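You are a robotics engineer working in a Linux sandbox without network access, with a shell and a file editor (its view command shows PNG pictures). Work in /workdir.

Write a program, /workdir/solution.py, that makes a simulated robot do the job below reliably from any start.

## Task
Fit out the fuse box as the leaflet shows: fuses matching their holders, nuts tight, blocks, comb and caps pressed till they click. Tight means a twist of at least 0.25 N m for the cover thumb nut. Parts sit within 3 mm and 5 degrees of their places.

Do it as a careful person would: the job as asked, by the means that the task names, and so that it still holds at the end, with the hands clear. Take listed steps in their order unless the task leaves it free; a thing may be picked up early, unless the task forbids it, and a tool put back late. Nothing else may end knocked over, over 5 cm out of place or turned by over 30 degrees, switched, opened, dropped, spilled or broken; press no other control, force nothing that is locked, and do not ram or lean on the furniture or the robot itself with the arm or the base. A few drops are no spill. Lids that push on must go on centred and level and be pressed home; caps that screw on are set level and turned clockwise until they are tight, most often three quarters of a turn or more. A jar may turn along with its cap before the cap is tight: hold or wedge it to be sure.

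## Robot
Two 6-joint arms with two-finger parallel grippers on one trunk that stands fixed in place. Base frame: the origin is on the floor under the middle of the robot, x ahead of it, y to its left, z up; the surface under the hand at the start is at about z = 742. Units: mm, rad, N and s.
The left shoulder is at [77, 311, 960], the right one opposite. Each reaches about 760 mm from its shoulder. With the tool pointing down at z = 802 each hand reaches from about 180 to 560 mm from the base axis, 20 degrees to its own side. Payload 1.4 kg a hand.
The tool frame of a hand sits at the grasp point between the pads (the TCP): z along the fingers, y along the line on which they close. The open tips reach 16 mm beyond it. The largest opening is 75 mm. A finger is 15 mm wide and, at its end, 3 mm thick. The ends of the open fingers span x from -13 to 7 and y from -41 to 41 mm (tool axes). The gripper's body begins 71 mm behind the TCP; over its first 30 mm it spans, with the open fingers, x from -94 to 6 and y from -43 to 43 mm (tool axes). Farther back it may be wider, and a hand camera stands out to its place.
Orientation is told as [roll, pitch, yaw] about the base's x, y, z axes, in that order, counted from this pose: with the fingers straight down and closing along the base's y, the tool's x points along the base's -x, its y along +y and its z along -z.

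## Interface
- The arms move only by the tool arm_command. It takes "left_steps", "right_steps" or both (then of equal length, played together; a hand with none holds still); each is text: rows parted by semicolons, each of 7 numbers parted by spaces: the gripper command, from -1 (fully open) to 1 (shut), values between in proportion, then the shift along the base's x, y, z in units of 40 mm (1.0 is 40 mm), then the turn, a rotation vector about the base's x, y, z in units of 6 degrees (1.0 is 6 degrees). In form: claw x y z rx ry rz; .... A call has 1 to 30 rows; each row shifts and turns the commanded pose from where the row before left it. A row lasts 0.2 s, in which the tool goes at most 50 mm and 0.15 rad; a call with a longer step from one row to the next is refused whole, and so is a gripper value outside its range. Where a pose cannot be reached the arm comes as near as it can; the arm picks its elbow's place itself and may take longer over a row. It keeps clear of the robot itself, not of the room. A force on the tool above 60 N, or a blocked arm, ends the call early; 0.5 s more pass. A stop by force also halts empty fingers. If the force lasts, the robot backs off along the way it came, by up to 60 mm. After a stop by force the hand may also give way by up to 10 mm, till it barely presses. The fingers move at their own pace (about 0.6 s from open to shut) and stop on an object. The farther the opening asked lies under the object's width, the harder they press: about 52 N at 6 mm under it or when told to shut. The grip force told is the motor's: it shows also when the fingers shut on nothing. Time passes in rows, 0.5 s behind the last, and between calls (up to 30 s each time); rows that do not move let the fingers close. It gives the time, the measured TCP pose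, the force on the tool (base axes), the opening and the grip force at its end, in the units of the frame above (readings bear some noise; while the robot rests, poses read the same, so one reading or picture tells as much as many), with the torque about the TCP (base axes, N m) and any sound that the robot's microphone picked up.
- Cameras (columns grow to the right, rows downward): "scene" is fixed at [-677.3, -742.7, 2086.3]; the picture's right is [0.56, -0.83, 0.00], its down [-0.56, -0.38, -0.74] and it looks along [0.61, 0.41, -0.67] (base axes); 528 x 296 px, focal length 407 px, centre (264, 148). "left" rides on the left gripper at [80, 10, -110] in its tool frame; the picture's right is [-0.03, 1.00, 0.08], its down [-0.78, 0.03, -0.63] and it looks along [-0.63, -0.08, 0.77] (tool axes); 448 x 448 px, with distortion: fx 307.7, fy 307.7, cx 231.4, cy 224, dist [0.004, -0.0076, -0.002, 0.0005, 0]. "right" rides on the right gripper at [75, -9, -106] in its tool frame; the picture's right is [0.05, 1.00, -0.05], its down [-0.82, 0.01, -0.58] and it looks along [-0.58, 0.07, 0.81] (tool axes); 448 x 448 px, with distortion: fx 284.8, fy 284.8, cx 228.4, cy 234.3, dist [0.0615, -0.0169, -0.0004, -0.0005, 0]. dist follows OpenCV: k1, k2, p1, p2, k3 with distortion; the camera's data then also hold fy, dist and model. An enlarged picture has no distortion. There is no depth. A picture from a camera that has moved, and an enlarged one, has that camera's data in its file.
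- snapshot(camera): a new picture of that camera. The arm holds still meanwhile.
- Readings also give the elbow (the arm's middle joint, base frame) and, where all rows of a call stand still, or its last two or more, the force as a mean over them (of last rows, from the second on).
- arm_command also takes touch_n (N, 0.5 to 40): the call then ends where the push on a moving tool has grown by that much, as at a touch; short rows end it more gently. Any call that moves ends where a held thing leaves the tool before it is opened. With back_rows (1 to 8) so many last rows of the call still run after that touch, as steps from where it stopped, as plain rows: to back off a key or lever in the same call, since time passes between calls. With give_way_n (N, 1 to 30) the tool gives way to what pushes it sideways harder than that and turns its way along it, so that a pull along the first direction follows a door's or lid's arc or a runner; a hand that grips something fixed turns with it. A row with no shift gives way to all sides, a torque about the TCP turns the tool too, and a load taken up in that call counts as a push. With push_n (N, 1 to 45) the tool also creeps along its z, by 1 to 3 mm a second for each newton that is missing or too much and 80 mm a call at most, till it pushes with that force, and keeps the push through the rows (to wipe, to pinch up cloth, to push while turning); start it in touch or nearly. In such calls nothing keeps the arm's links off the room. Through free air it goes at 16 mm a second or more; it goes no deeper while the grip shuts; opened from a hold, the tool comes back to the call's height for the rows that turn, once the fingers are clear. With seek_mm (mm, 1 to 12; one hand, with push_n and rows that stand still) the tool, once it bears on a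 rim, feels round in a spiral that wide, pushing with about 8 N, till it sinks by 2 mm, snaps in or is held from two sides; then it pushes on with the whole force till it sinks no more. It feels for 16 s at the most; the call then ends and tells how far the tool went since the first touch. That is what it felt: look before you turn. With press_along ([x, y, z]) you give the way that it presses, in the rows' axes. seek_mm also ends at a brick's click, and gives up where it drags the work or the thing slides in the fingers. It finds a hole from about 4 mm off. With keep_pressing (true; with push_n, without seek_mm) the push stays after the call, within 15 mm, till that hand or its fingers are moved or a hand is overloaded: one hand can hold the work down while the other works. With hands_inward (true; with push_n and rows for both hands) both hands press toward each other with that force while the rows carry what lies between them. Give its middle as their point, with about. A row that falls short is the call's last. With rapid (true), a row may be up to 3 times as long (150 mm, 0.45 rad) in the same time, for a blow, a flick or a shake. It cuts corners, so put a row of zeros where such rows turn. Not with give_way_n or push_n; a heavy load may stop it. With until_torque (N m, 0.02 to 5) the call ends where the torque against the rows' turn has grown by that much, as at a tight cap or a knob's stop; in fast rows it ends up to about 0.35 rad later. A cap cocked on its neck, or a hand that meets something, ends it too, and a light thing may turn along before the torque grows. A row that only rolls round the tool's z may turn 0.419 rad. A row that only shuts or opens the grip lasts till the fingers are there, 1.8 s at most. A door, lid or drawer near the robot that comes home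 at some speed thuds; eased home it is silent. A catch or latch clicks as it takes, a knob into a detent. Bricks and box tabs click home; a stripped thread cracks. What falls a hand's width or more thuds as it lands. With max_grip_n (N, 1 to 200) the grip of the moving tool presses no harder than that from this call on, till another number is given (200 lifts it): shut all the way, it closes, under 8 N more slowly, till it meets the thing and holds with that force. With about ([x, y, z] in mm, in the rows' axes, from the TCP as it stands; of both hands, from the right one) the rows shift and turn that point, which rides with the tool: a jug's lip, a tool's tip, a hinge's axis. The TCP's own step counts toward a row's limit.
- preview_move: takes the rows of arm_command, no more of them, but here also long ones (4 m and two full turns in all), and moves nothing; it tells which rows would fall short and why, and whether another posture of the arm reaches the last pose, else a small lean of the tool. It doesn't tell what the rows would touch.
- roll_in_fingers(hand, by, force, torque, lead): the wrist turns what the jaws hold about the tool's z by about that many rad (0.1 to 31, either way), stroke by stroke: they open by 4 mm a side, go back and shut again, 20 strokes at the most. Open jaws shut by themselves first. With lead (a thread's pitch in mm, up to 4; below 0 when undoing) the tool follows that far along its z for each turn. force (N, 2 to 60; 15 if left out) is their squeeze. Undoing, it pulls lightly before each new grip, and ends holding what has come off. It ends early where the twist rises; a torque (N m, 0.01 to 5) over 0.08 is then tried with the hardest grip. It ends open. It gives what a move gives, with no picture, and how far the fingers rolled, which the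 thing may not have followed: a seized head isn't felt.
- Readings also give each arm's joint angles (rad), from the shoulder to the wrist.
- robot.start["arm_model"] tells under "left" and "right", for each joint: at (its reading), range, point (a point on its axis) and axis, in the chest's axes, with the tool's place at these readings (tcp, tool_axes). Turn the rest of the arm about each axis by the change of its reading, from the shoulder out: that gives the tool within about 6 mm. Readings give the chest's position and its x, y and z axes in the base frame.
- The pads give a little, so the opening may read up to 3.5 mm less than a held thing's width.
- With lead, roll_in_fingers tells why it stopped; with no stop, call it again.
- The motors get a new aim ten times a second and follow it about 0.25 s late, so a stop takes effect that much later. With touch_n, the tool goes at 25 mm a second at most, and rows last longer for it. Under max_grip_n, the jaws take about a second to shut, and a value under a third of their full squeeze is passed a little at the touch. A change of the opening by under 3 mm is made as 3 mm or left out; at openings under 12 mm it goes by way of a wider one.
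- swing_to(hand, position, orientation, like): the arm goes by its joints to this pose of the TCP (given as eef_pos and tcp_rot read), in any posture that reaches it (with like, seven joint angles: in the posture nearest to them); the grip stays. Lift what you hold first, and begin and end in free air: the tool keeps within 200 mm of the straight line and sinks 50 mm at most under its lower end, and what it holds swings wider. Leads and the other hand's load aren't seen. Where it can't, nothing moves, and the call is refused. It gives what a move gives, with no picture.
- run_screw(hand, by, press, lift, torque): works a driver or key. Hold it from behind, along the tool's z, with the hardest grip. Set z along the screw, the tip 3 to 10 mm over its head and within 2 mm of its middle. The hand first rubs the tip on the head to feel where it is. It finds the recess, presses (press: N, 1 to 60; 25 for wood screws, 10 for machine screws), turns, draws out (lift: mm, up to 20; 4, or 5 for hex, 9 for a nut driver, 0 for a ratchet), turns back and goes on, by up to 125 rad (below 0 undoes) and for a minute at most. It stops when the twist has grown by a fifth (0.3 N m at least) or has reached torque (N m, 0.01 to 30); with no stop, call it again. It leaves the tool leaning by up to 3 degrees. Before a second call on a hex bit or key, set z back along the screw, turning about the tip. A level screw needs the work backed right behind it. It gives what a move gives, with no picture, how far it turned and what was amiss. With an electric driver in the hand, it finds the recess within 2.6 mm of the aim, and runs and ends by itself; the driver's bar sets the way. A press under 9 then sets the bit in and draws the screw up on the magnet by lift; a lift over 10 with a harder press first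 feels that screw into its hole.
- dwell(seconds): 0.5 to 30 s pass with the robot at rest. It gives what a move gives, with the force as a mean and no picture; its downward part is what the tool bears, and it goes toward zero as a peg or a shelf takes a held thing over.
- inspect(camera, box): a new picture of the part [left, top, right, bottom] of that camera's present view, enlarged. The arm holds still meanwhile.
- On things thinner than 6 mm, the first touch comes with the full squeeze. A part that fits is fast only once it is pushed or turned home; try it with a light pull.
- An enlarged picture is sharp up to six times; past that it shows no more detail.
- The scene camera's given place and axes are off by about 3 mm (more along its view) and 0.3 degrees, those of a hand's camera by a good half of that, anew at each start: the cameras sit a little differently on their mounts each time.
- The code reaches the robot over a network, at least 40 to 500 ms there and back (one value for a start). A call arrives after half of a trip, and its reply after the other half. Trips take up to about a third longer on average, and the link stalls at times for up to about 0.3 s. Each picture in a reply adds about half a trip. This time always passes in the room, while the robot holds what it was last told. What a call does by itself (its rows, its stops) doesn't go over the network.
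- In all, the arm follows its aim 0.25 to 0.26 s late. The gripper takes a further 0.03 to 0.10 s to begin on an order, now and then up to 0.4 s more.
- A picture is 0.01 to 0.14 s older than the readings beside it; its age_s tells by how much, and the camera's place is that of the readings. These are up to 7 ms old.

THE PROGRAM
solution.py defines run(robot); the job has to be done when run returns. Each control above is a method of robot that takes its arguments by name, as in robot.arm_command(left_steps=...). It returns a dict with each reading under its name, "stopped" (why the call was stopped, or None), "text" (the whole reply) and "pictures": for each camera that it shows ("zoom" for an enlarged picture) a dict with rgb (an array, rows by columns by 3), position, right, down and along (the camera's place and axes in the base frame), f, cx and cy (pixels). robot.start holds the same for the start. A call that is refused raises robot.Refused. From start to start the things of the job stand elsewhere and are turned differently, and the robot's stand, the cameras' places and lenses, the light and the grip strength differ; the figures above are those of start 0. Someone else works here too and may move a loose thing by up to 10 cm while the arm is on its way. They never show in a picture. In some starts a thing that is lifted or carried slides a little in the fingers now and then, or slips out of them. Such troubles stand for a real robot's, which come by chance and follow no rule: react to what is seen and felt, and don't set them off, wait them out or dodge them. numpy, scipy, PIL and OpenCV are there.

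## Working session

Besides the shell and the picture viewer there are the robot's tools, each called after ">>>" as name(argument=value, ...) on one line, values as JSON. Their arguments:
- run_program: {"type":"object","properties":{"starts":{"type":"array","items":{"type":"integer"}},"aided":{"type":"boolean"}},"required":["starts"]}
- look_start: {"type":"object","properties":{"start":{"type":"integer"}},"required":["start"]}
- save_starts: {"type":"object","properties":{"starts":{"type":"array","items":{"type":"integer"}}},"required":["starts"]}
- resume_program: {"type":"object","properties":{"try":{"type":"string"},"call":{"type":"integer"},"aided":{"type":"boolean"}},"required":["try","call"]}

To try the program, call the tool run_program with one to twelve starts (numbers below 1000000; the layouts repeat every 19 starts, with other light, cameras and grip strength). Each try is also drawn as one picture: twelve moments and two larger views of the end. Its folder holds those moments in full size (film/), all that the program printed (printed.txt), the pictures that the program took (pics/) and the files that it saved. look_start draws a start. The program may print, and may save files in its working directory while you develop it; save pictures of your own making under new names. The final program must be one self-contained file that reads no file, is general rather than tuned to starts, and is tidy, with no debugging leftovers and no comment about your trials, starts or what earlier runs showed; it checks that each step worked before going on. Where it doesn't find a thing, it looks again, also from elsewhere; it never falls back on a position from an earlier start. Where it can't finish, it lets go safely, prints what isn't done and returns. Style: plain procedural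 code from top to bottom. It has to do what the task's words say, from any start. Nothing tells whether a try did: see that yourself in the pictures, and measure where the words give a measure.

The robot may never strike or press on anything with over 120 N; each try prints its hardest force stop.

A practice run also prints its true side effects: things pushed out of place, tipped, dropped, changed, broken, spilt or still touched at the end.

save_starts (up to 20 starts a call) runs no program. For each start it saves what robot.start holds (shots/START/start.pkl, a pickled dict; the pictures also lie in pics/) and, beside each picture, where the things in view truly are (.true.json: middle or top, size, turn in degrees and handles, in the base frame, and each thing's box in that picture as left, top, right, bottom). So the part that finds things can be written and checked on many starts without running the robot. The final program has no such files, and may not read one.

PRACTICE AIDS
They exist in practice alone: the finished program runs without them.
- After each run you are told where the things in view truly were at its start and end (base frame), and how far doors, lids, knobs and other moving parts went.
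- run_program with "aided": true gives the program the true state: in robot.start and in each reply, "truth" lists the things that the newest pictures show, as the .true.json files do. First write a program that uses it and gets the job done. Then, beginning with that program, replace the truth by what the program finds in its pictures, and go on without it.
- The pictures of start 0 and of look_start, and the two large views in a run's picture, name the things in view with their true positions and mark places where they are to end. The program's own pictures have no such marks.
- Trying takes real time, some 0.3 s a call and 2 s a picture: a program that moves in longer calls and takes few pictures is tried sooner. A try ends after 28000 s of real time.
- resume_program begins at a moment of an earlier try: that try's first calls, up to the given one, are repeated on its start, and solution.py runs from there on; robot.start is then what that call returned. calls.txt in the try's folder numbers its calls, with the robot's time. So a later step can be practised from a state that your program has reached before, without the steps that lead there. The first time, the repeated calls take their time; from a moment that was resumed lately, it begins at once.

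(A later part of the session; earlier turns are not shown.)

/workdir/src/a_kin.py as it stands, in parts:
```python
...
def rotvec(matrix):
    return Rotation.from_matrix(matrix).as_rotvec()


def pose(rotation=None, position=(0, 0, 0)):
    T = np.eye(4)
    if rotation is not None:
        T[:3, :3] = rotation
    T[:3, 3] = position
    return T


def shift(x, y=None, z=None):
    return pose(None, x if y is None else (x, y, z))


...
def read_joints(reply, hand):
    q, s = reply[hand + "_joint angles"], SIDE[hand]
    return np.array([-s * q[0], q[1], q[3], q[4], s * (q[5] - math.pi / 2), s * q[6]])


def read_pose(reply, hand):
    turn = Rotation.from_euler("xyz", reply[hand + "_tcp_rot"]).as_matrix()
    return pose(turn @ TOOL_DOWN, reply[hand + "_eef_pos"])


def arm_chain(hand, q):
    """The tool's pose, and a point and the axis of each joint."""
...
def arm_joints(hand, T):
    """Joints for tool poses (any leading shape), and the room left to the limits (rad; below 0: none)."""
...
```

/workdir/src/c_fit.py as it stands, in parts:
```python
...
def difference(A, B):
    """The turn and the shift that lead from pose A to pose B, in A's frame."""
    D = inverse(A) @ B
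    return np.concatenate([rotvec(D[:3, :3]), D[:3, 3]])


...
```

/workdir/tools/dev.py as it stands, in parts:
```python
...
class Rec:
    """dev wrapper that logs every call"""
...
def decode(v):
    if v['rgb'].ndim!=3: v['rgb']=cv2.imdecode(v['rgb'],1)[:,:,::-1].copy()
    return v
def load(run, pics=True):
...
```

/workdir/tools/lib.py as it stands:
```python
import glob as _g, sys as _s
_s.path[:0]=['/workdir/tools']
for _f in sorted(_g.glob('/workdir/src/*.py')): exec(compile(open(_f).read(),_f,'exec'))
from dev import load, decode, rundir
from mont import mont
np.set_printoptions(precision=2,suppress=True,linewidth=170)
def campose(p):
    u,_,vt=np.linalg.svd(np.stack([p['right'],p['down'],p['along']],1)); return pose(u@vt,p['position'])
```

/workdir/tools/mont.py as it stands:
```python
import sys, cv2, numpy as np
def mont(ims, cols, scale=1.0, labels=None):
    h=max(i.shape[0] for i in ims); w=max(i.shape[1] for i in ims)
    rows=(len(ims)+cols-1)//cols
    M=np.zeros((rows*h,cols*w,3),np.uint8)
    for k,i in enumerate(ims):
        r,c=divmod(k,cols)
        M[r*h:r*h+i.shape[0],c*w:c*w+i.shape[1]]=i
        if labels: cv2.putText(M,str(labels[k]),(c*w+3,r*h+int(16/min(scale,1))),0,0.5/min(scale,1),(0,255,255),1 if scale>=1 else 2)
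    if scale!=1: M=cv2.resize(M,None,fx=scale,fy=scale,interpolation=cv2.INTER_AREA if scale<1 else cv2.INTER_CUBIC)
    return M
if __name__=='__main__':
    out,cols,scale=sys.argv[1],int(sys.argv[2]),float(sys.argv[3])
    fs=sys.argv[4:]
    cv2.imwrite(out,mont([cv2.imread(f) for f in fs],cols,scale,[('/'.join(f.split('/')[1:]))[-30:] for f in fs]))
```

View /workdir/v/a.png

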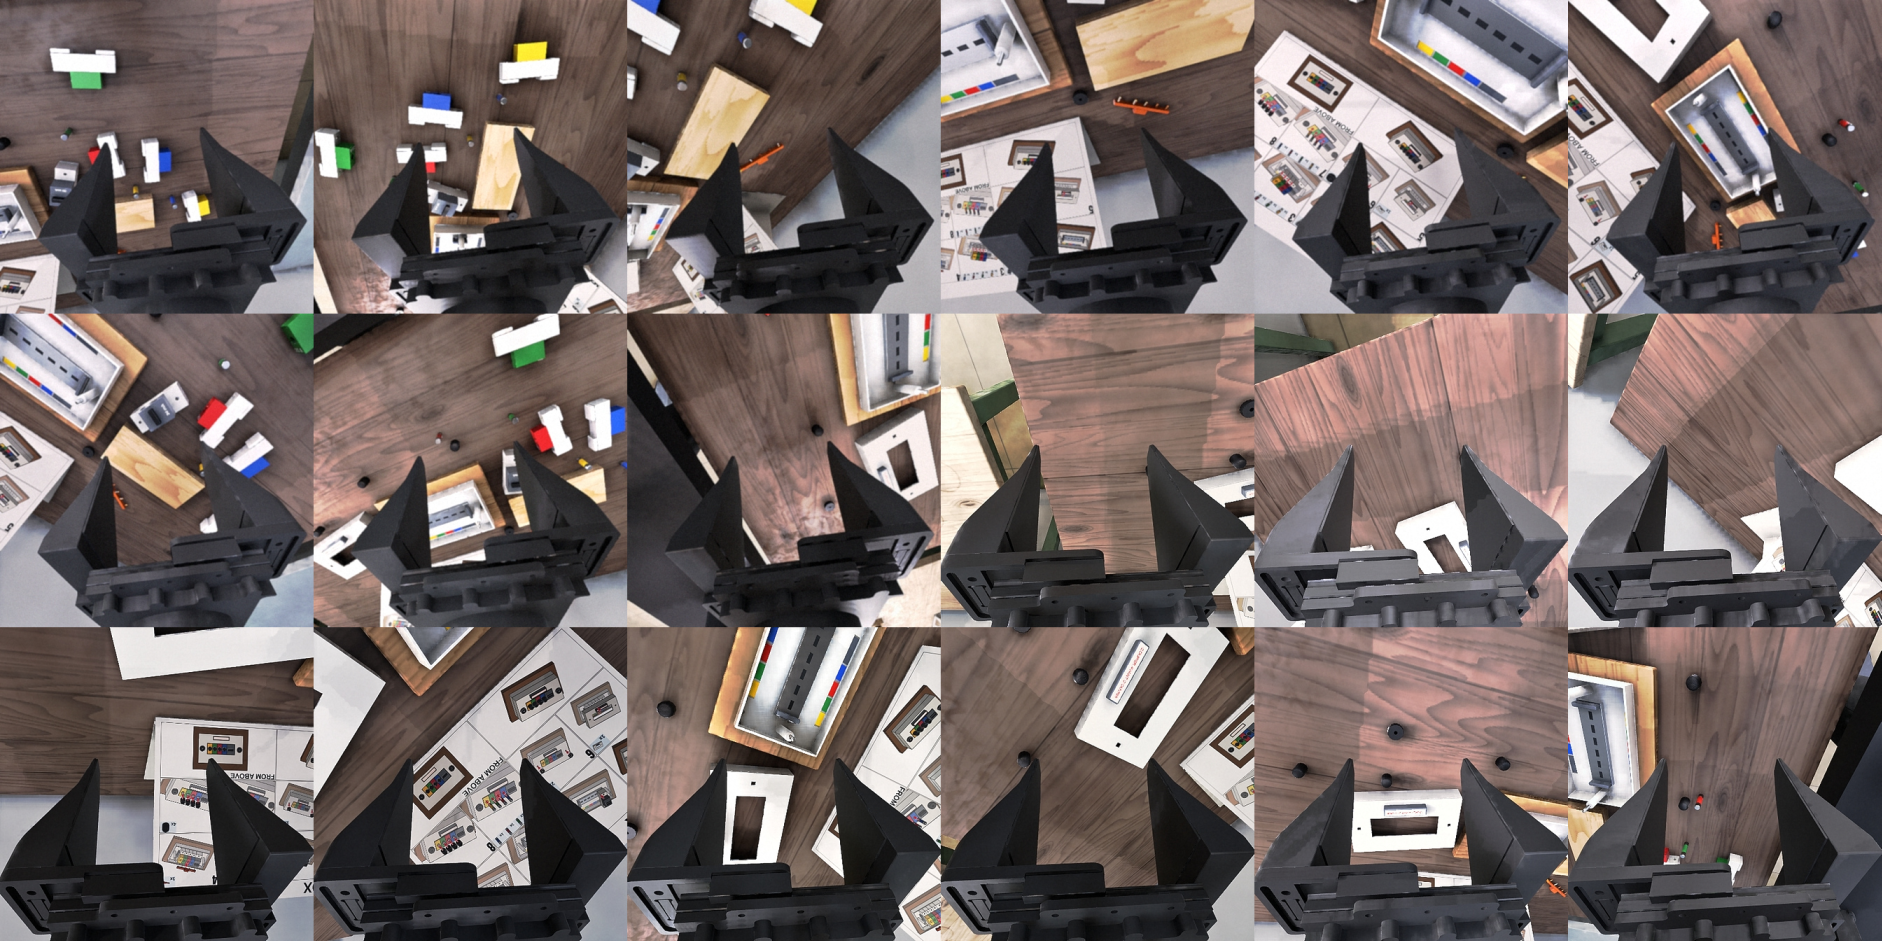

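```bash
cd /workdir && cp solution.py tools/survey0.py && cat > tools/ex.py <<'E'
from lib import *
from dev import Rec
class Ex:
    def __init__(s,robot):
        s.robot=Rec(robot); s.r=robot.start; s.cmd={h:read_pose(s.r,h) for h in HANDS}; s.g={h:-1 for h in HANDS}
    def swing(s,h,T):
        e=Rotation.from_matrix(T[:3,:3]@TOOL_DOWN).as_euler('xyz'); s.cmd[h]=T
        s.r=s.robot.swing_to(hand=h,position=T[:3,3].tolist(),orientation=e.tolist())
    def send(s,h,Ts,**kw):
        rows=[]
        for T in Ts:
            rows.append(f'{s.g[h]:.4f} '+' '.join(f'{v:.5f}' for v in np.r_[(T[:3,3]-s.cmd[h][:3,3])/40,rotvec(T[:3,:3]@s.cmd[h][:3,:3].T)/(6*DEG)])); s.cmd[h]=T
        for k in range(0,len(rows),30):
            s.r=s.robot.arm_command(**{h+'_steps':';'.join(rows[k:k+30])},**kw)
            if s.r['stopped']: print('STOP',s.r['stopped']); s.cmd[h]=read_pose(s.r,h); break
        return s.r
    def go(s,h,T,still=2,**kw):
        a,b=arm_joints(h,s.cmd[h])[0],arm_joints(h,T)[0]
        for n in range(1,90):
            Ts=[arm_chain(h,a+(b-a)*t)[0] for t in np.linspace(0,1,n+1)]
            D=np.array([difference(A,B) for A,B in zip(Ts,Ts[1:])])
            if np.linalg.norm(D[:,:3],axis=1).max()<.145 and np.linalg.norm(D[:,3:],axis=1).max()<45: break
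        return s.send(h,Ts[1:]+[T]*still,**kw)
    def by(s,h,d,n=1,still=0,**kw):
        Ts=[shift(np.array(d,float)*(k+1)/n)@s.cmd[h] for k in range(n)]
        return s.send(h,Ts+Ts[-1:]*still,**kw)
    def show(s,h,tag=''):
        r=s.r; T=read_pose(r,h); extra=[k for k in r['text'].split('\n') if not k.startswith(('left','right','chest','time'))]
        print(tag,'t',r['time'],'p',T[:3,3].round(1),'c-p',(s.cmd[h]-T)[:3,3].round(1),'dq',((arm_joints(h,s.cmd[h])[0]-read_joints(r,h))*1e3).round().astype(int),'F',np.round(r.get(h+'_mean force',r[h+'_contact_force']),1),'M',np.array(r[h+'_ft_torque']),*extra)
E
cat > solution.py <<'E'
import sys; sys.path[:0]=['/workdir/tools']
from ex import *
def run(robot):
    e=Ex(robot); h='right'; e.g[h]=1
    e.go(h,pose(TOOL_DOWN,(420,-360,900))); e.go(h,pose(TOOL_DOWN,(420,-360,790)),3); e.show(h,'above')
    e.by(h,(0,0,-50),20,touch_n=8); e.show(h,'touch')
    e.by(h,(0,0,0),3); e.show(h,'still')
    for k in range(8): e.by(h,(0,0,-2),1,3); e.show(h,'press')
    e.by(h,(0,0,0),15); e.show(h,'wait')
    e.by(h,(0,0,46),5,3); e.show(h,'up')
    e.by(h,(0,0,-27),5,3); e.show(h,'down')
    e.by(h,(0,0,0),15,push_n=30); e.show(h,'push')
    e.by(h,(0,0,0),3); e.show(h,'still')
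    e.by(h,(0,0,46),5,3); e.show(h,'up')
    e.go(h,pose(rot(EY*-.6)@TOOL_DOWN,(420,-360,790)),3); e.show(h,'tilted')
    e.by(h,(0,0,-50),30,touch_n=8); e.show(h,'touch')
    e.robot.inspect(camera=h,box=[150,100,300,250])
    for k in range(8): e.by(h,(0,0,-3),1,3); e.show(h,'press'); e.robot.inspect(camera=h,box=[150,100,300,250])
    e.by(h,(0,0,150),8,3); e.show(h,'up')
    R=rot(EZ*.5)@rot(EY*-.35)@TOOL_DOWN
    e.go(h,pose(R,(510,-60,900))); e.go(h,pose(R,(510,-60,830)),3); e.show(h,'over box')
    e.by(h,(0,0,-60),25,touch_n=8); e.show(h,'touch'); e.by(h,(0,0,6),1,3); e.robot.snapshot(camera=h)
    for k in range(8): e.by(h,(-5,0,0),2,3); e.show(h,'pull')
    e.robot.snapshot(camera=h)
    e.by(h,(20,0,0),3); e.by(h,(0,0,100),5)
E
```

```text
(no output)
```

>>> run_program(starts=[19], aided=true)

```text
start 19: the program ran to its end; ended at 95 s after 54 calls; force stops 0; side effects: none; picture: runs/009_start19/film.png
truly, at the start (base frame, mm): blue cartridge fuse middle [261.0, 94.0, 761.0], turned -180.0 degrees; red cartridge fuse middle [489.0, 199.0, 761.0], turned 162.0 degrees; green cartridge fuse middle [432.0, 102.0, 761.0], turned 7.0 degrees; yellow cartridge fuse middle [516.0, 254.0, 761.0], turned -91.0 degrees; fuse box cover middle [516.0, -317.0, 765.0], turned -105.0 degrees; blue fuse holder middle [341.0, 170.0, 753.0], turned -3.0 degrees; fuse cap middle [419.0, -169.0, 753.0], turned 125.0 degrees; red fuse holder middle [413.0, 289.0, 753.0], turned -28.0 degrees; fuse cap middle [400.0, -517.0, 753.0], turned -1.0 degrees; green fuse holder middle [613.0, 391.0, 753.0], turned 39.0 degrees; fuse cap middle [338.0, -144.0, 753.0], turned -1.0 degrees; yellow fuse holder middle [397.0, 25.0, 753.0], turned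 -1.0 degrees; fuse cap middle [324.0, -280.0, 753.0], turned 19.0 degrees; isolator block middle [494.0, 139.0, 774.0], turned -99.0 degrees; busbar comb middle [717.0, 250.0, 747.0], turned 80.0 degrees; cover thumb nut middle [395.0, -278.0, 749.0], turned -25.0 degrees
truly, at the end (base frame, mm): blue cartridge fuse middle [261.0, 94.0, 761.0], turned -180.0 degrees; red cartridge fuse middle [489.0, 199.0, 761.0], turned 162.0 degrees; green cartridge fuse middle [432.0, 102.0, 761.0], turned 7.0 degrees; yellow cartridge fuse middle [516.0, 254.0, 761.0], turned -91.0 degrees; fuse box cover middle [540.0, -319.0, 765.0], turned -101.0 degrees; blue fuse holder middle [341.0, 170.0, 753.0], turned -3.0 degrees; fuse cap middle [419.0, -169.0, 753.0], turned 125.0 degrees; red fuse holder middle [413.0, 289.0, 753.0], turned -28.0 degrees; fuse cap middle [400.0, -517.0, 753.0], turned -1.0 degrees; green fuse holder middle [613.0, 391.0, 753.0], turned 39.0 degrees; fuse cap middle [338.0, -144.0, 753.0], turned -1.0 degrees; yellow fuse holder middle [397.0, 25.0, 753.0], turned -1.0 degrees; isolator block middle [494.0, 139.0, 774.0], turned -99.0 degrees; busbar comb middle [717.0, 250.0, 747.0], turned 80.0 degrees; cover thumb nut middle [395.0, -278.0, 749.0], turned -25.0 degrees; fuse box base middle [546.0, -45.0, 788.0], turned -93.0 degrees
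20  -1   0] F [-7.5  0.4 14. ] M [0.   0.07 0.  ]
press t 49.9 p [ 430.8 -362.8  760.9] c-p [-0.3  0.  -8.2] dq [ -1  31   1 -28  -1   0] F [-9.3  1.4 17.6] M [0.   0.11 0.01]
press t 52.0 p [ 430.7 -362.9  760.5] c-p [ -0.2   0.1 -10.8] dq [ -1  43  -1 -38  -1   0] F [-11.7   1.4  21.8] M [ 0.01  0.12 -0.01]
press t 54.1 p [ 430.7 -363.   760.2] c-p [ -0.2   0.2 -13.5] dq [ -1  53   0 -48  -1   0] F [-14.    1.7  25.7] M [-0.03  0.15  0.01]
press t 56.3 p [ 430.7 -363.   759.8] c-p [ -0.2   0.2 -16.1] dq [  1  64   0 -58  -4   0] F [-15.4   1.8  28.2] M [ 0.01  0.22 -0.01]
press t 58.4 p [ 430.7 -362.8  759.5] c-p [ -0.2   0.  -18.8] dq [  1  76  -2 -67  -4   0] F [-17.1   2.   32. ] M [0.   0.18 0.  ]
press t 60.5 p [ 429.8 -362.7  757.8] c-p [  0.7  -0.1 -20.1] dq [  1  82  -3 -75  -4   0] F [-18.7   1.8  34.7] M [0.01 0.2  0.  ]
up t 64.0 p [ 427.7 -361.7  878.2] c-p [ 2.8 -1.1  9.5] dq [ -2 -15 -20  22  -1   2] F [-0.2  0.3 -1.4] M [ 0.   -0.01  0.02]
over box t 68.7 p [507.6 -58.5 827.1] c-p [ 2.4 -1.5  2.9] dq [ -2   0 -11   8  -7  -2] F [1.8 1.3 0.4] M [-0.01  0.01  0.01]
STOP stopped in row 24 (right hand): the force on the tool changed by as much as was asked; the commanded pose now lies on the row's line, as far along as the tool got
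touch t 74.4 p [508.3 -58.4 785. ] c-p [0. 0. 0.] dq [0 0 1 0 1 2] F [0.4 1.  0.3] M [ 0.01  0.07 -0.01] stopped in row 24 (right hand): the force on the tool changed by as much as was asked; the commanded pose now lies on the row's line, as far along as the tool got
pull t 78.3 p [502.6 -60.3 787.1] c-p [0.7 1.9 3.9] dq [  0 -11   6  -7   6   4] F [ 3.7  1.9 -0.7] M [0.   0.02 0.04]
pull t 80.1 p [498.1 -61.2 786.2] c-p [0.2 2.8 4.8] dq [  4 -13   8  -7   7   2] F [ 4.2  1.8 -0.8] M [-0.03  0.02  0.01]
pull t 82.0 p [493.  -60.4 786.4] c-p [0.3 2.  4.6] dq [  0 -13   9  -8   7   3] F [ 3.   1.3 -0.4] M [-0.01 -0.01  0.05]
pull t 83.8 p [492.3 -59.7 787.7] c-p [-4.   1.3  3.3] dq [  3 -15  13   3  10   4] F [3.6 1.  0. ] M [0.02 0.   0.03]
pull t 85.6 p [491.5 -59.4 789.3] c-p [-8.2  1.   1.7] dq [ 6 -8  6 25 18  2] F [ 4.4  1.3 -0.2] M [0.   0.02 0.  ]
pull t 87.5 p [490.7 -59.4 790.6] c-p [-12.4   1.    0.4] dq [ 7 -9 10 36 23  1] F [ 5.1  0.9 -0.3] M [0.01 0.04 0.03]
pull t 89.3 p [490.1 -59.1 791.8] c-p [-16.8   0.7  -0.8] dq [  9 -11  11  49  26  -1] F [ 5.7  1.8 -1.2] M [ 0.02 -0.01  0.01]
pull t 91.1 p [488.6 -58.9 793.6] c-p [-20.3   0.5  -2.6] dq [11 -7  8 64 31 -2] F [ 6.   1.3 -0.6] M [ 0.02  0.   -0.01]
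```

```bash
cd /workdir && head -26 runs/009_start19/printed.txt | cut -c1-330; cat > /tmp/a.py <<'E'
import sys; sys.path[:0]=['/workdir/tools']
from lib import *
L=load(9)
ims=[list(e[3]['pictures'].values())[0]['rgb'][:,:,::-1] for e in L if e[1] in('inspect','snapshot')]
cv2.imwrite('v/a.png',mont([ims[k] for k in (0,3,8,9,10)],5,0.8))
E
python3 /tmp/a.py
```

```text
above t 4.6 p [ 422.  -358.7  793.5] c-p [-2.  -1.3 -3.5] dq [-6  4  9 -9  7  4] F [ 0.6 -0.7  0.5] M [-0.01  0.   -0.04]
STOP stopped in row 13 (right hand): the force on the tool changed by as much as was asked; the commanded pose now lies on the row's line, as far along as the tool got
touch t 8.1 p [ 418.3 -359.4  776.3] c-p [0. 0. 0.] dq [-1  1  0 -1  1  1] F [ 0.8  0.2 -0.3] M [-0.02  0.03 -0.01] stopped in row 13 (right hand): the force on the tool changed by as much as was asked; the commanded pose now lies on the row's line, as far along as the tool got
still t 9.5 p [ 419.1 -359.5  776.3] c-p [-0.8  0.1  0. ] dq [ 3  1  0  1 -6 -2] F [1.4 0.1 0.3] M [-0.02  0.04  0.  ]
press t 11.1 p [ 419.5 -359.7  776. ] c-p [-1.2  0.3 -1.7] dq [ 3  5  2 -2 -6 -2] F [-1.6  0.6  0.4] M [-0.01  0.04 -0.01]
press t 12.8 p [ 420.  -360.   775.6] c-p [-1.7  0.6 -3.3] dq [ 3  7  4 -4 -6 -2] F [-0.   0.2  1.2] M [-0.01 -0.01  0.  ]
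press t 14.4 p [ 420.3 -359.7  775.4] c-p [-2.   0.3 -5.1] dq [  3  11   5 -10  -6  -2] F [-0.6  0.5  2. ] M [ 0.   -0.02 -0.03]
press t 16.0 p [ 420.3 -359.7  775.2] c-p [-2.   0.3 -6.9] dq [  3  16   7 -15  -6  -2] F [-0.8  0.4  2.9] M [ 0.07 -0.1   0.  ]
press t 17.7 p [ 420.3 -359.7  775.1] c-p [-2.   0.3 -8.8] dq [  3  20   8 -20  -6  -2] F [-0.8 -0.   4. ] M [ 0.   -0.05  0.02]
press t 19.3 p [ 420.4 -359.8  775. ] c-p [ -2.1   0.4 -10.7] dq [  3  25  10 -26  -6  -2] F [ 0.6 -0.2  5.4] M [-0.02 -0.08 -0.03]
press t 20.9 p [ 420.4 -359.8  774.9] c-p [ -2.1   0.4 -12.6] dq [  3  29  11 -32  -6  -2] F [-0.2 -0.   5.6] M [-0.02 -0.09 -0.01]
press t 22.5 p [ 420.4 -359.6  774.8] c-p [ -2.1   0.2 -14.5] dq [  3  31  12 -36  -6  -2] F [0.1 0.1 7.3] M [-0.05 -0.13 -0.02]
wait t 26.4 p [ 420.4 -359.6  774.8] c-p [ -2.1   0.2 -14.5] dq [  3  31  12 -36  -6  -2] F [-0.   0.3  6.7] M [-0.04 -0.13  0.02]
up t 28.8 p [ 417.6 -359.8  802.6] c-p [0.7 0.4 3.7] dq [ 3 -5 -6 12 -6 -2] F [-0.2 -0.1 -1. ] M [-0.01 -0.04  0.02]
down t 31.2 p [ 421.3 -360.2  783.4] c-p [-3.   0.8 -4.1] dq [ 3  9  5 -2 -6 -4] F [0.1 0.  0.8] M [0.02 0.05 0.04]
push t 35.1 p [ 421.9 -360.7  773.3] c-p [-3.6  1.3  6. ] dq [  3 -22  13  13  -4  -2] F [-3.5  0.9 18.6] M [-0.08 -0.44  0.04]
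still t 36.5 p [ 421.9 -360.7  773.3] c-p [-3.6  1.3  6. ] dq [  3 -22  13  12  -4  -2] F [-5.   1.6 27.5] M [-0.11 -0.48  0.04]
up t 38.9 p [ 419.  -360.   773.6] c-p [-0.7  0.6 51.7] dq [  3 -97 -62 161  -4  -1] F [-0.6  0.6  5.2] M [-0.05 -0.09  0.02]
tilted t 41.3 p [ 429.4 -362.5  756.7] c-p [-9.4  2.5 33.3] dq [   5 -139  -16  194   -7    3] F [-16.7   1.9  35.3] M [-0.01  0.2   0.  ]
STOP stopped in row 6 (right hand): the force on the tool changed by as much as was asked; the commanded pose now lies on the row's line, as far along as the tool got
touch t 43.5 p [ 430.5 -362.8  761.7] c-p [0. 0. 0.] dq [-1  1  0  0 -1  0] F [-1.7  0.4  3.4] M [-0.01  0.08 -0.01] stopped in row 6 (right hand): the force on the tool changed by as much as was asked; the commanded pose now lies on the row's line, as far along as the tool got
press t 45.6 p [ 430.7 -362.6  761.4] c-p [-0.2 -0.2 -2.7] dq [-1 11 -1 -7  1  0] F [-5.3  0.6 10.3] M [0.03 0.02 0.04]
press t 47.8 p [ 430.8 -362.9  761.1] c-p [-0.3  0.1 -5.4] dq [ -1  21   0 -20  -1   0] F [-7.5  0.4 14. ] M [0.   0.07 0.  ]
press t 49.9 p [ 430.8 -362.8  760.9] c-p [-0.3  0.  -8.2] dq [ -1  31   1 -28  -1   0] F [-9.3  1.4 17.6] M [0.   0.11 0.01]
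press t 52.0 p [ 430.7 -362.9  760.5] c-p [ -0.2   0.1 -10.8] dq [ -1  43  -1 -38  -1   0] F [-11.7   1.4  21.8] M [ 0.01  0.12 -0.01]
press t 54.1 p [ 430.7 -363.   760.2] c-p [ -0.2   0.2 -13.5] dq [ -1  53   0 -48  -1   0] F [-14.    1.7  25.7] M [-0.03  0.15  0.01]
```

View /workdir/v/a.png

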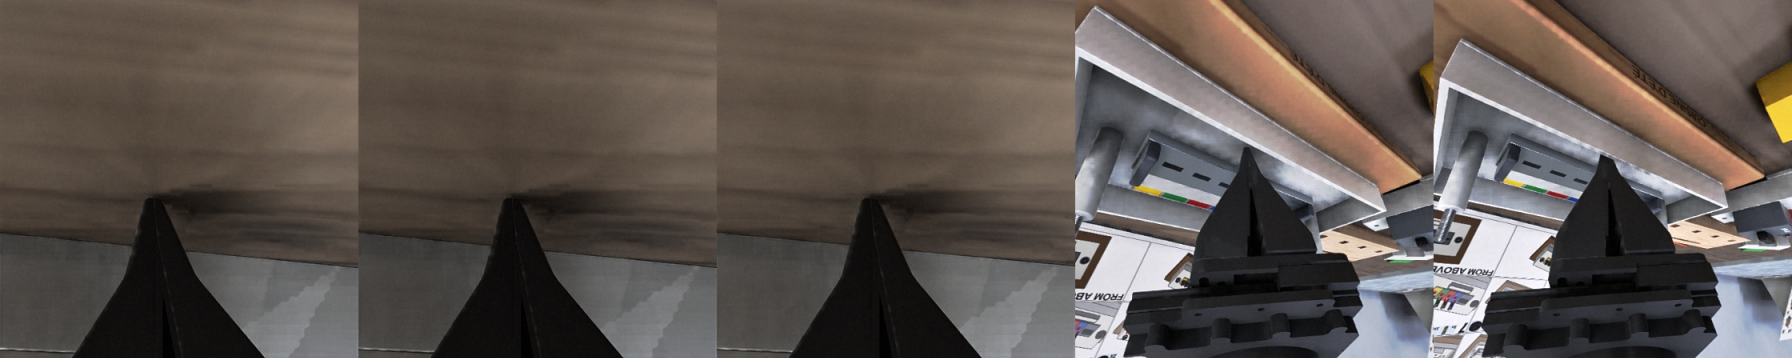

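```bash
cd /workdir
cat >> tools/ex.py <<'E'
    def lean(s,h,q0,F,M=(0,0,0),n=4,**kw):
        T,p,a=arm_chain(h,q0); tau=np.cross(a,T[:3,3]-p)@np.array(F)*1e-3+a@np.array(M)
        a,b=arm_joints(h,s.cmd[h])[0],q0+tau/[80,80,80,10,10,10]
        Ts=[arm_chain(h,a+(b-a)*t)[0] for t in np.linspace(0,1,n+1)[1:]]
        return s.send(h,Ts+Ts[-1:]*3,**kw)
E
cat > solution.py <<'E'
import sys; sys.path[:0]=['/workdir/tools']
from ex import *
def run(robot):
    e=Ex(robot); h='right'; e.g[h]=1
    for tilt in (0,.6):
        R=rot(EZ*.2)@rot(EY*-tilt)@TOOL_DOWN
        e.go(h,pose(R,(360,-390,900))); e.go(h,pose(R,(360,-390,780)),3)
        e.by(h,(0,0,-50),20,touch_n=6); e.show(h,'touch'); q0=read_joints(e.r,h)
        for f in (3,10,20,30,40,3):
            e.lean(h,q0,(0,0,-f),n=6); e.show(h,f'F{f}'); e.robot.inspect(camera=h,box=[100,0,350,250])
        e.lean(h,q0,(0,0,0)); e.by(h,(0,0,100),5,3)
    R=rot(EZ*.5)@rot(EY*-.35)@TOOL_DOWN
    e.go(h,pose(R,(510,-50,900))); e.go(h,pose(R,(505,-50,830)),3)
    e.by(h,(0,0,-45),5,3); e.by(h,(-15,0,0),3,3); q0=read_joints(e.r,h)
    for f in (4,8,12,16,20): 
        e.lean(h,q0,(-f,0,-f/3)); e.show(h,'pull')
        if e.r[h+'_eef_pos'][0]<450: break
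    e.robot.snapshot(camera=h)
    e.lean(h,read_joints(e.r,h),(0,0,0),n=10); e.by(h,(0,0,100),5); e.robot.snapshot(camera=h)
E
```

```text
(no output)
```

>>> run_program(starts=[19], aided=true)

```text
start 19: the program ran to its end; ended at 84 s after 47 calls; force stops 1, the hardest at 72 N; side effects: none; picture: runs/010_start19/film.png
truly, at the start (base frame, mm): blue cartridge fuse middle [261.0, 94.0, 761.0], turned -180.0 degrees; red cartridge fuse middle [489.0, 199.0, 761.0], turned 162.0 degrees; green cartridge fuse middle [432.0, 102.0, 761.0], turned 7.0 degrees; yellow cartridge fuse middle [516.0, 254.0, 761.0], turned -91.0 degrees; fuse box cover middle [516.0, -317.0, 765.0], turned -105.0 degrees; blue fuse holder middle [341.0, 170.0, 753.0], turned -3.0 degrees; fuse cap middle [419.0, -169.0, 753.0], turned 125.0 degrees; red fuse holder middle [413.0, 289.0, 753.0], turned -28.0 degrees; fuse cap middle [400.0, -517.0, 753.0], turned -1.0 degrees; green fuse holder middle [613.0, 391.0, 753.0], turned 39.0 degrees; fuse cap middle [338.0, -144.0, 753.0], turned -1.0 degrees; yellow fuse holder middle [397.0, 25.0, 753.0], turned -1.0 degrees; fuse cap middle [324.0, -280.0, 753.0], turned 19.0 degrees; isolator block middle [494.0, 139.0, 774.0], turned -99.0 degrees; busbar comb middle [717.0, 250.0, 747.0], turned 80.0 degrees; cover thumb nut middle [395.0, -278.0, 749.0], turned -25.0 degrees
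truly, at the end (base frame, mm): blue cartridge fuse middle [261.0, 94.0, 761.0], turned -180.0 degrees; red cartridge fuse middle [489.0, 199.0, 761.0], turned 162.0 degrees; green cartridge fuse middle [432.0, 102.0, 761.0], turned 7.0 degrees; yellow cartridge fuse middle [516.0, 254.0, 761.0], turned -91.0 degrees; fuse box cover middle [516.0, -317.0, 765.0], turned -105.0 degrees; blue fuse holder middle [341.0, 170.0, 753.0], turned -3.0 degrees; fuse cap middle [419.0, -169.0, 753.0], turned 125.0 degrees; red fuse holder middle [413.0, 289.0, 753.0], turned -28.0 degrees; green fuse holder middle [613.0, 391.0, 753.0], turned 39.0 degrees; fuse cap middle [338.0, -144.0, 753.0], turned -1.0 degrees; yellow fuse holder middle [397.0, 25.0, 753.0], turned -1.0 degrees; isolator block middle [494.0, 139.0, 774.0], turned -99.0 degrees; busbar comb middle [717.0, 250.0, 747.0], turned 80.0 degrees; cover thumb nut middle [395.0, -278.0, 749.0], turned -25.0 degrees; fuse box base middle [532.0, -46.0, 788.0], turned -93.0 degrees; fuse rack middle [635.0, 212.0, 752.0], turned -91.0 degrees
-389.7  757.1] c-p [-1.8  0.2 -3.9] dq [-2 12  2 -7  3 -2] F [-0.1 -0.1  2. ] M [0.01 0.07 0.03]
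STOP stopped in row 10 (right hand): the force on the tool changed by as much as was asked; the commanded pose now lies on the row's line, as far along as the tool got
touch t 39.0 p [ 360.1 -390.4  762.3] c-p [0. 0. 0.] dq [-1  0  1 -3  0  0] F [-0.4  0.   1.5] M [ 0.02  0.07 -0.02] stopped in row 10 (right hand): the force on the tool changed by as much as was asked; the commanded pose now lies on the row's line, as far along as the tool got
F3 t 41.6 p [ 359.6 -390.4  762. ] c-p [-10.7   3.3  -6.7] dq [-2 11  8 25 -4  0] F [ 0.7 -0.5  1.7] M [-0.01  0.06 -0.02]
F10 t 44.7 p [ 358.2 -391.8  760.7] c-p [-35.7  12.2 -19.5] dq [  2  33  24  84 -19   0] F [-0.4  0.2  9.4] M [-0.03 -0.04 -0.01]
F20 t 46.8 p [ 356.5 -391.8  759.7] c-p [-73.   23.4 -33.9] dq [  2  70  49 165 -44  -2] F [-0.1 -0.4 14.2] M [ 0.03 -0.02  0.02]
F30 t 48.4 p [ 356.5 -391.6  759.7] c-p [-113.    34.8  -43.5] dq [  0 106  73 249 -73  -2] F [ 0.3  0.  13.8] M [0.03 0.04 0.01]
F40 t 49.9 p [ 356.5 -391.6  759.7] c-p [-153.2   46.5  -47.2] dq [   0  143   99  333 -101   -2] F [ 0.9 -1.1 14.8] M [ 0.03  0.02 -0.02]
STOP stopped in row 6 (right hand): the force on the tool passed its limit at 72 N (the readings are from after the stop); the commanded pose is now the measured one
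F3 t 52.3 p [ 358.6 -386.6  762. ] c-p [0. 0. 0.] dq [ 1  2  1 -4  0  0] F [-1.2 -0.6  2.1] M [ 0.01  0.04 -0.01] stops so far: 1, the hardest at 72 N stopped in row 6 (right hand): the force on the tool passed its limit at 72 N (the readings are from after the stop); the commanded pose is now the measured one
pull t 69.2 p [497.7 -52.  784.1] c-p [-29.8  -5.5 -14.5] dq [  7  18  12  87  34 -21] F [4.6 1.5 3.2] M [ 0.01  0.03 -0.04] stops so far: 1, the hardest at 72 N
pull t 71.4 p [492.  -51.7 782.8] c-p [-57.4 -12.4 -24.8] dq [ 15  33  32 156  62 -35] F [ 4.  -0.5  4.4] M [-0.01 -0.13 -0.01] stops so far: 1, the hardest at 72 N
pull t 73.6 p [489.2 -51.  782.3] c-p [-87.8 -20.4 -31.8] dq [ 23  47  51 238  94 -41] F [8.8 0.8 6.6] M [-0.06  0.06 -0.02] stops so far: 1, the hardest at 72 N
pull t 75.9 p [481.3 -50.2 781.3] c-p [-112.5  -29.2  -34.2] dq [ 35  65  69 304 108 -45] F [11.3  0.4  8.5] M [-0.03  0.05  0.01] stops so far: 1, the hardest at 72 N
pull t 78.1 p [470.1 -50.5 779.6] c-p [-132.8  -37.1  -32.1] dq [ 43  80  86 354 119 -52] F [13.2  0.9 10.3] M [-0.02  0.08 -0.02] stops so far: 1, the hardest at 72 N
```

```bash
cd /workdir && head -8 runs/010_start19/printed.txt | cut -c1-150; cat > /tmp/a.py <<'E'
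import sys; sys.path[:0]=['/workdir/tools']
from lib import *
L=load(10)
ims=[list(e[3]['pictures'].values())[0]['rgb'][:,:,::-1] for e in L if e[1] in('inspect','snapshot')]
cv2.imwrite('v/a.png',mont([ims[k] for k in (0,2,4,5,12,6,8,10,11,13)],5,0.7))
E
python3 /tmp/a.py
```

```text
STOP stopped in row 14 (right hand): the force on the tool changed by as much as was asked; the commanded pose now lies on the row's line, as far alon
touch t 8.3 p [ 360.7 -390.8  757.3] c-p [0. 0. 0.] dq [ 0  1  0 -1  0  0] F [1.6 0.4 0.5] M [-0.03  0.03  0.  ] stopped in row 14 (right hand): the f
F3 t 10.9 p [ 360.8 -390.4  757. ] c-p [-1.3  0.9 -3.8] dq [ -2  11   5 -11   4   0] F [ 1.7 -0.6  2.3] M [0.01 0.   0.01]
F10 t 14.0 p [ 360.9 -390.4  756.3] c-p [ -4.8   4.  -13.5] dq [  2  33  15 -35  14  -4] F [-0.5  0.6  9.3] M [-0.03 -0.04  0.  ]
F20 t 17.2 p [ 360.6 -390.3  755.3] c-p [ -9.8   8.4 -27.2] dq [  0  67  33 -73  33  -4] F [ 0.3 -0.2 18.5] M [ 0.04 -0.13  0.01]
F30 t 20.3 p [ 360.3 -390.1  754.2] c-p [-15.5  13.  -40.3] dq [   2  103   49 -108   51   -5] F [-0.5 -0.7 27.1] M [ 0.05 -0.14  0.07]
F40 t 23.4 p [ 356.2 -388.5  749.5] c-p [-18.1  16.2 -49.4] dq [   0  127   60 -144   70   -5] F [ 1.1 -0.9 35.2] M [ 0.03 -0.27  0.  ]
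F3 t 26.7 p [ 361.3 -389.7  757.1] c-p [-1.8  0.2 -3.9] dq [-2 12  2 -7  3 -2] F [-0.1 -0.1  2. ] M [0.01 0.07 0.03]
```

View /workdir/v/a.png

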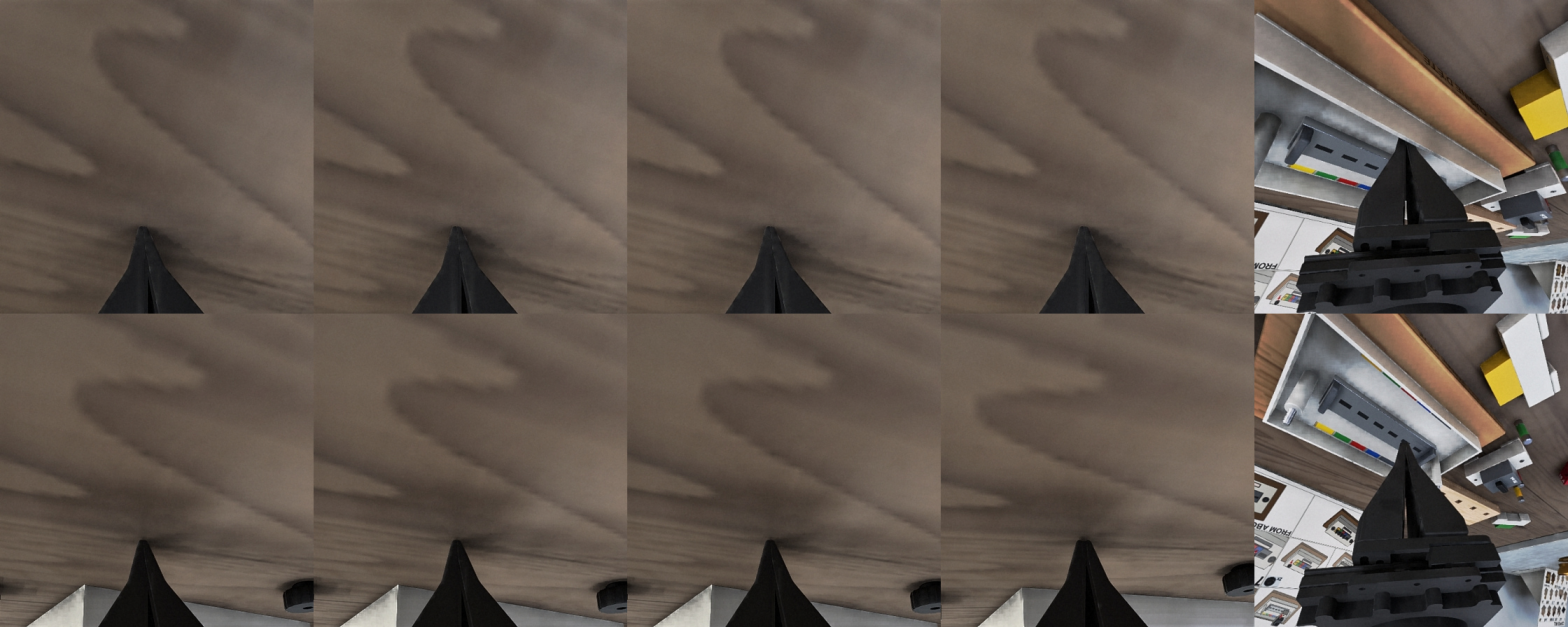

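```bash
cd /workdir && cat > /tmp/a.py <<'E'
import sys; sys.path[:0]=['/workdir/tools']
from lib import *
L=load(10,False)
for e in L:
    if e[1]=='arm_command' and round(e[3]['time'],1) in (46.8,48.4,78.1): 
        print(e[0],'\n'.join(l for l in e[3]['text'].split('\n') if not l.startswith(('left','chest')))); print([k for k in e[3] if not k.startswith(('left_','right_'))])
E
python3 /tmp/a.py
```

```text
25 time: 46.8
right_eef_pos: [356.5, -391.8, 759.7]
right_tcp_rot: [-0.003, -0.586, 0.197]
right_contact_force: [-0.1, -0.4, 14.2]
right_ft_torque: [0.03, -0.02, 0.02]
right_finger_gap: 0.0
right_grasp_force: 35.3
right_joint angles: [-0.4, 0.335, 0.0, 2.55, -0.25, 1.257, -0.515]
right_elbow: [158.9, -342.0, 1209.0]
right hand out of reach, approached as far as the arm can: row 4 (row 4: the arm would meet the robot's body; short by 7.0 mm and 0.017 rad)
right joints allow a turn about the tool's z of: [0.0, -1.571]
['stopped', 'text', 'time', 'right hand out of reach, approached as far as the arm can', "right joints allow a turn about the tool's z of", 'chest position', 'chest axes', 'truth', 'pictures', 'wall', 'cpu']
27 time: 48.4
right_eef_pos: [356.5, -391.6, 759.7]
right_tcp_rot: [-0.003, -0.586, 0.199]
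right_contact_force: [0.3, 0.0, 13.8]
right_ft_torque: [0.03, 0.04, 0.01]
right_finger_gap: 0.0
right_grasp_force: 35.2
right_joint angles: [-0.398, 0.335, 0.0, 2.552, -0.25, 1.257, -0.515]
right_elbow: [158.9, -342.0, 1209.0]
right hand out of reach, approached as far as the arm can: row 1 (row 1: the arm would meet the robot's body; short by 6.0 mm and 0.017 rad)
right joints allow a turn about the tool's z of: [0.0, -1.571]
['stopped', 'text', 'time', 'right hand out of reach, approached as far as the arm can', "right joints allow a turn about the tool's z of", 'chest position', 'chest axes', 'truth', 'pictures', 'wall', 'cpu']
43 time: 78.1
right_eef_pos: [470.1, -50.5, 779.6]
right_tcp_rot: [0.009, -0.283, 0.553]
right_contact_force: [12.9, 0.6, 11.0]
right_mean force: [13.18, 0.88, 10.26]
right_ft_torque: [-0.02, 0.08, -0.02]
right_finger_gap: 0.0
right_grasp_force: 0.1
right_joint angles: [0.543, 0.89, 0.0, 1.344, 0.625, 1.559, -0.01]
right_elbow: [252.8, -184.1, 1126.1]
right joints allow a turn about the tool's z of: [2.094, -2.094]
stops so far: 1, the hardest at 72 N
['stopped', 'text', 'time', "right joints allow a turn about the tool's z of", 'chest position', 'chest axes', 'stops so far', 'truth', 'pictures', 'wall', 'cpu']
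```

```bash
cd /workdir
cat > /tmp/a.py <<'E'
import sys; sys.path[:0]=['/workdir/tools']
from lib import *
ims=[];lab=[]
for s in (1,2,3,4,5,6,7,8,9,29,11,12):
    L=[e for e in load(f'/workdir/runs/008_start{s}',False) if e[1]=='inspect']
    for k in (18,42):
        ims.append(decode(L[k][3]['pictures']['zoom'])['rgb'][:300,:,::-1]); lab.append(s)
cv2.imwrite('v/a.png',mont(ims,4,1,lab))
E
python3 /tmp/a.py
```

```text
(no output)
```

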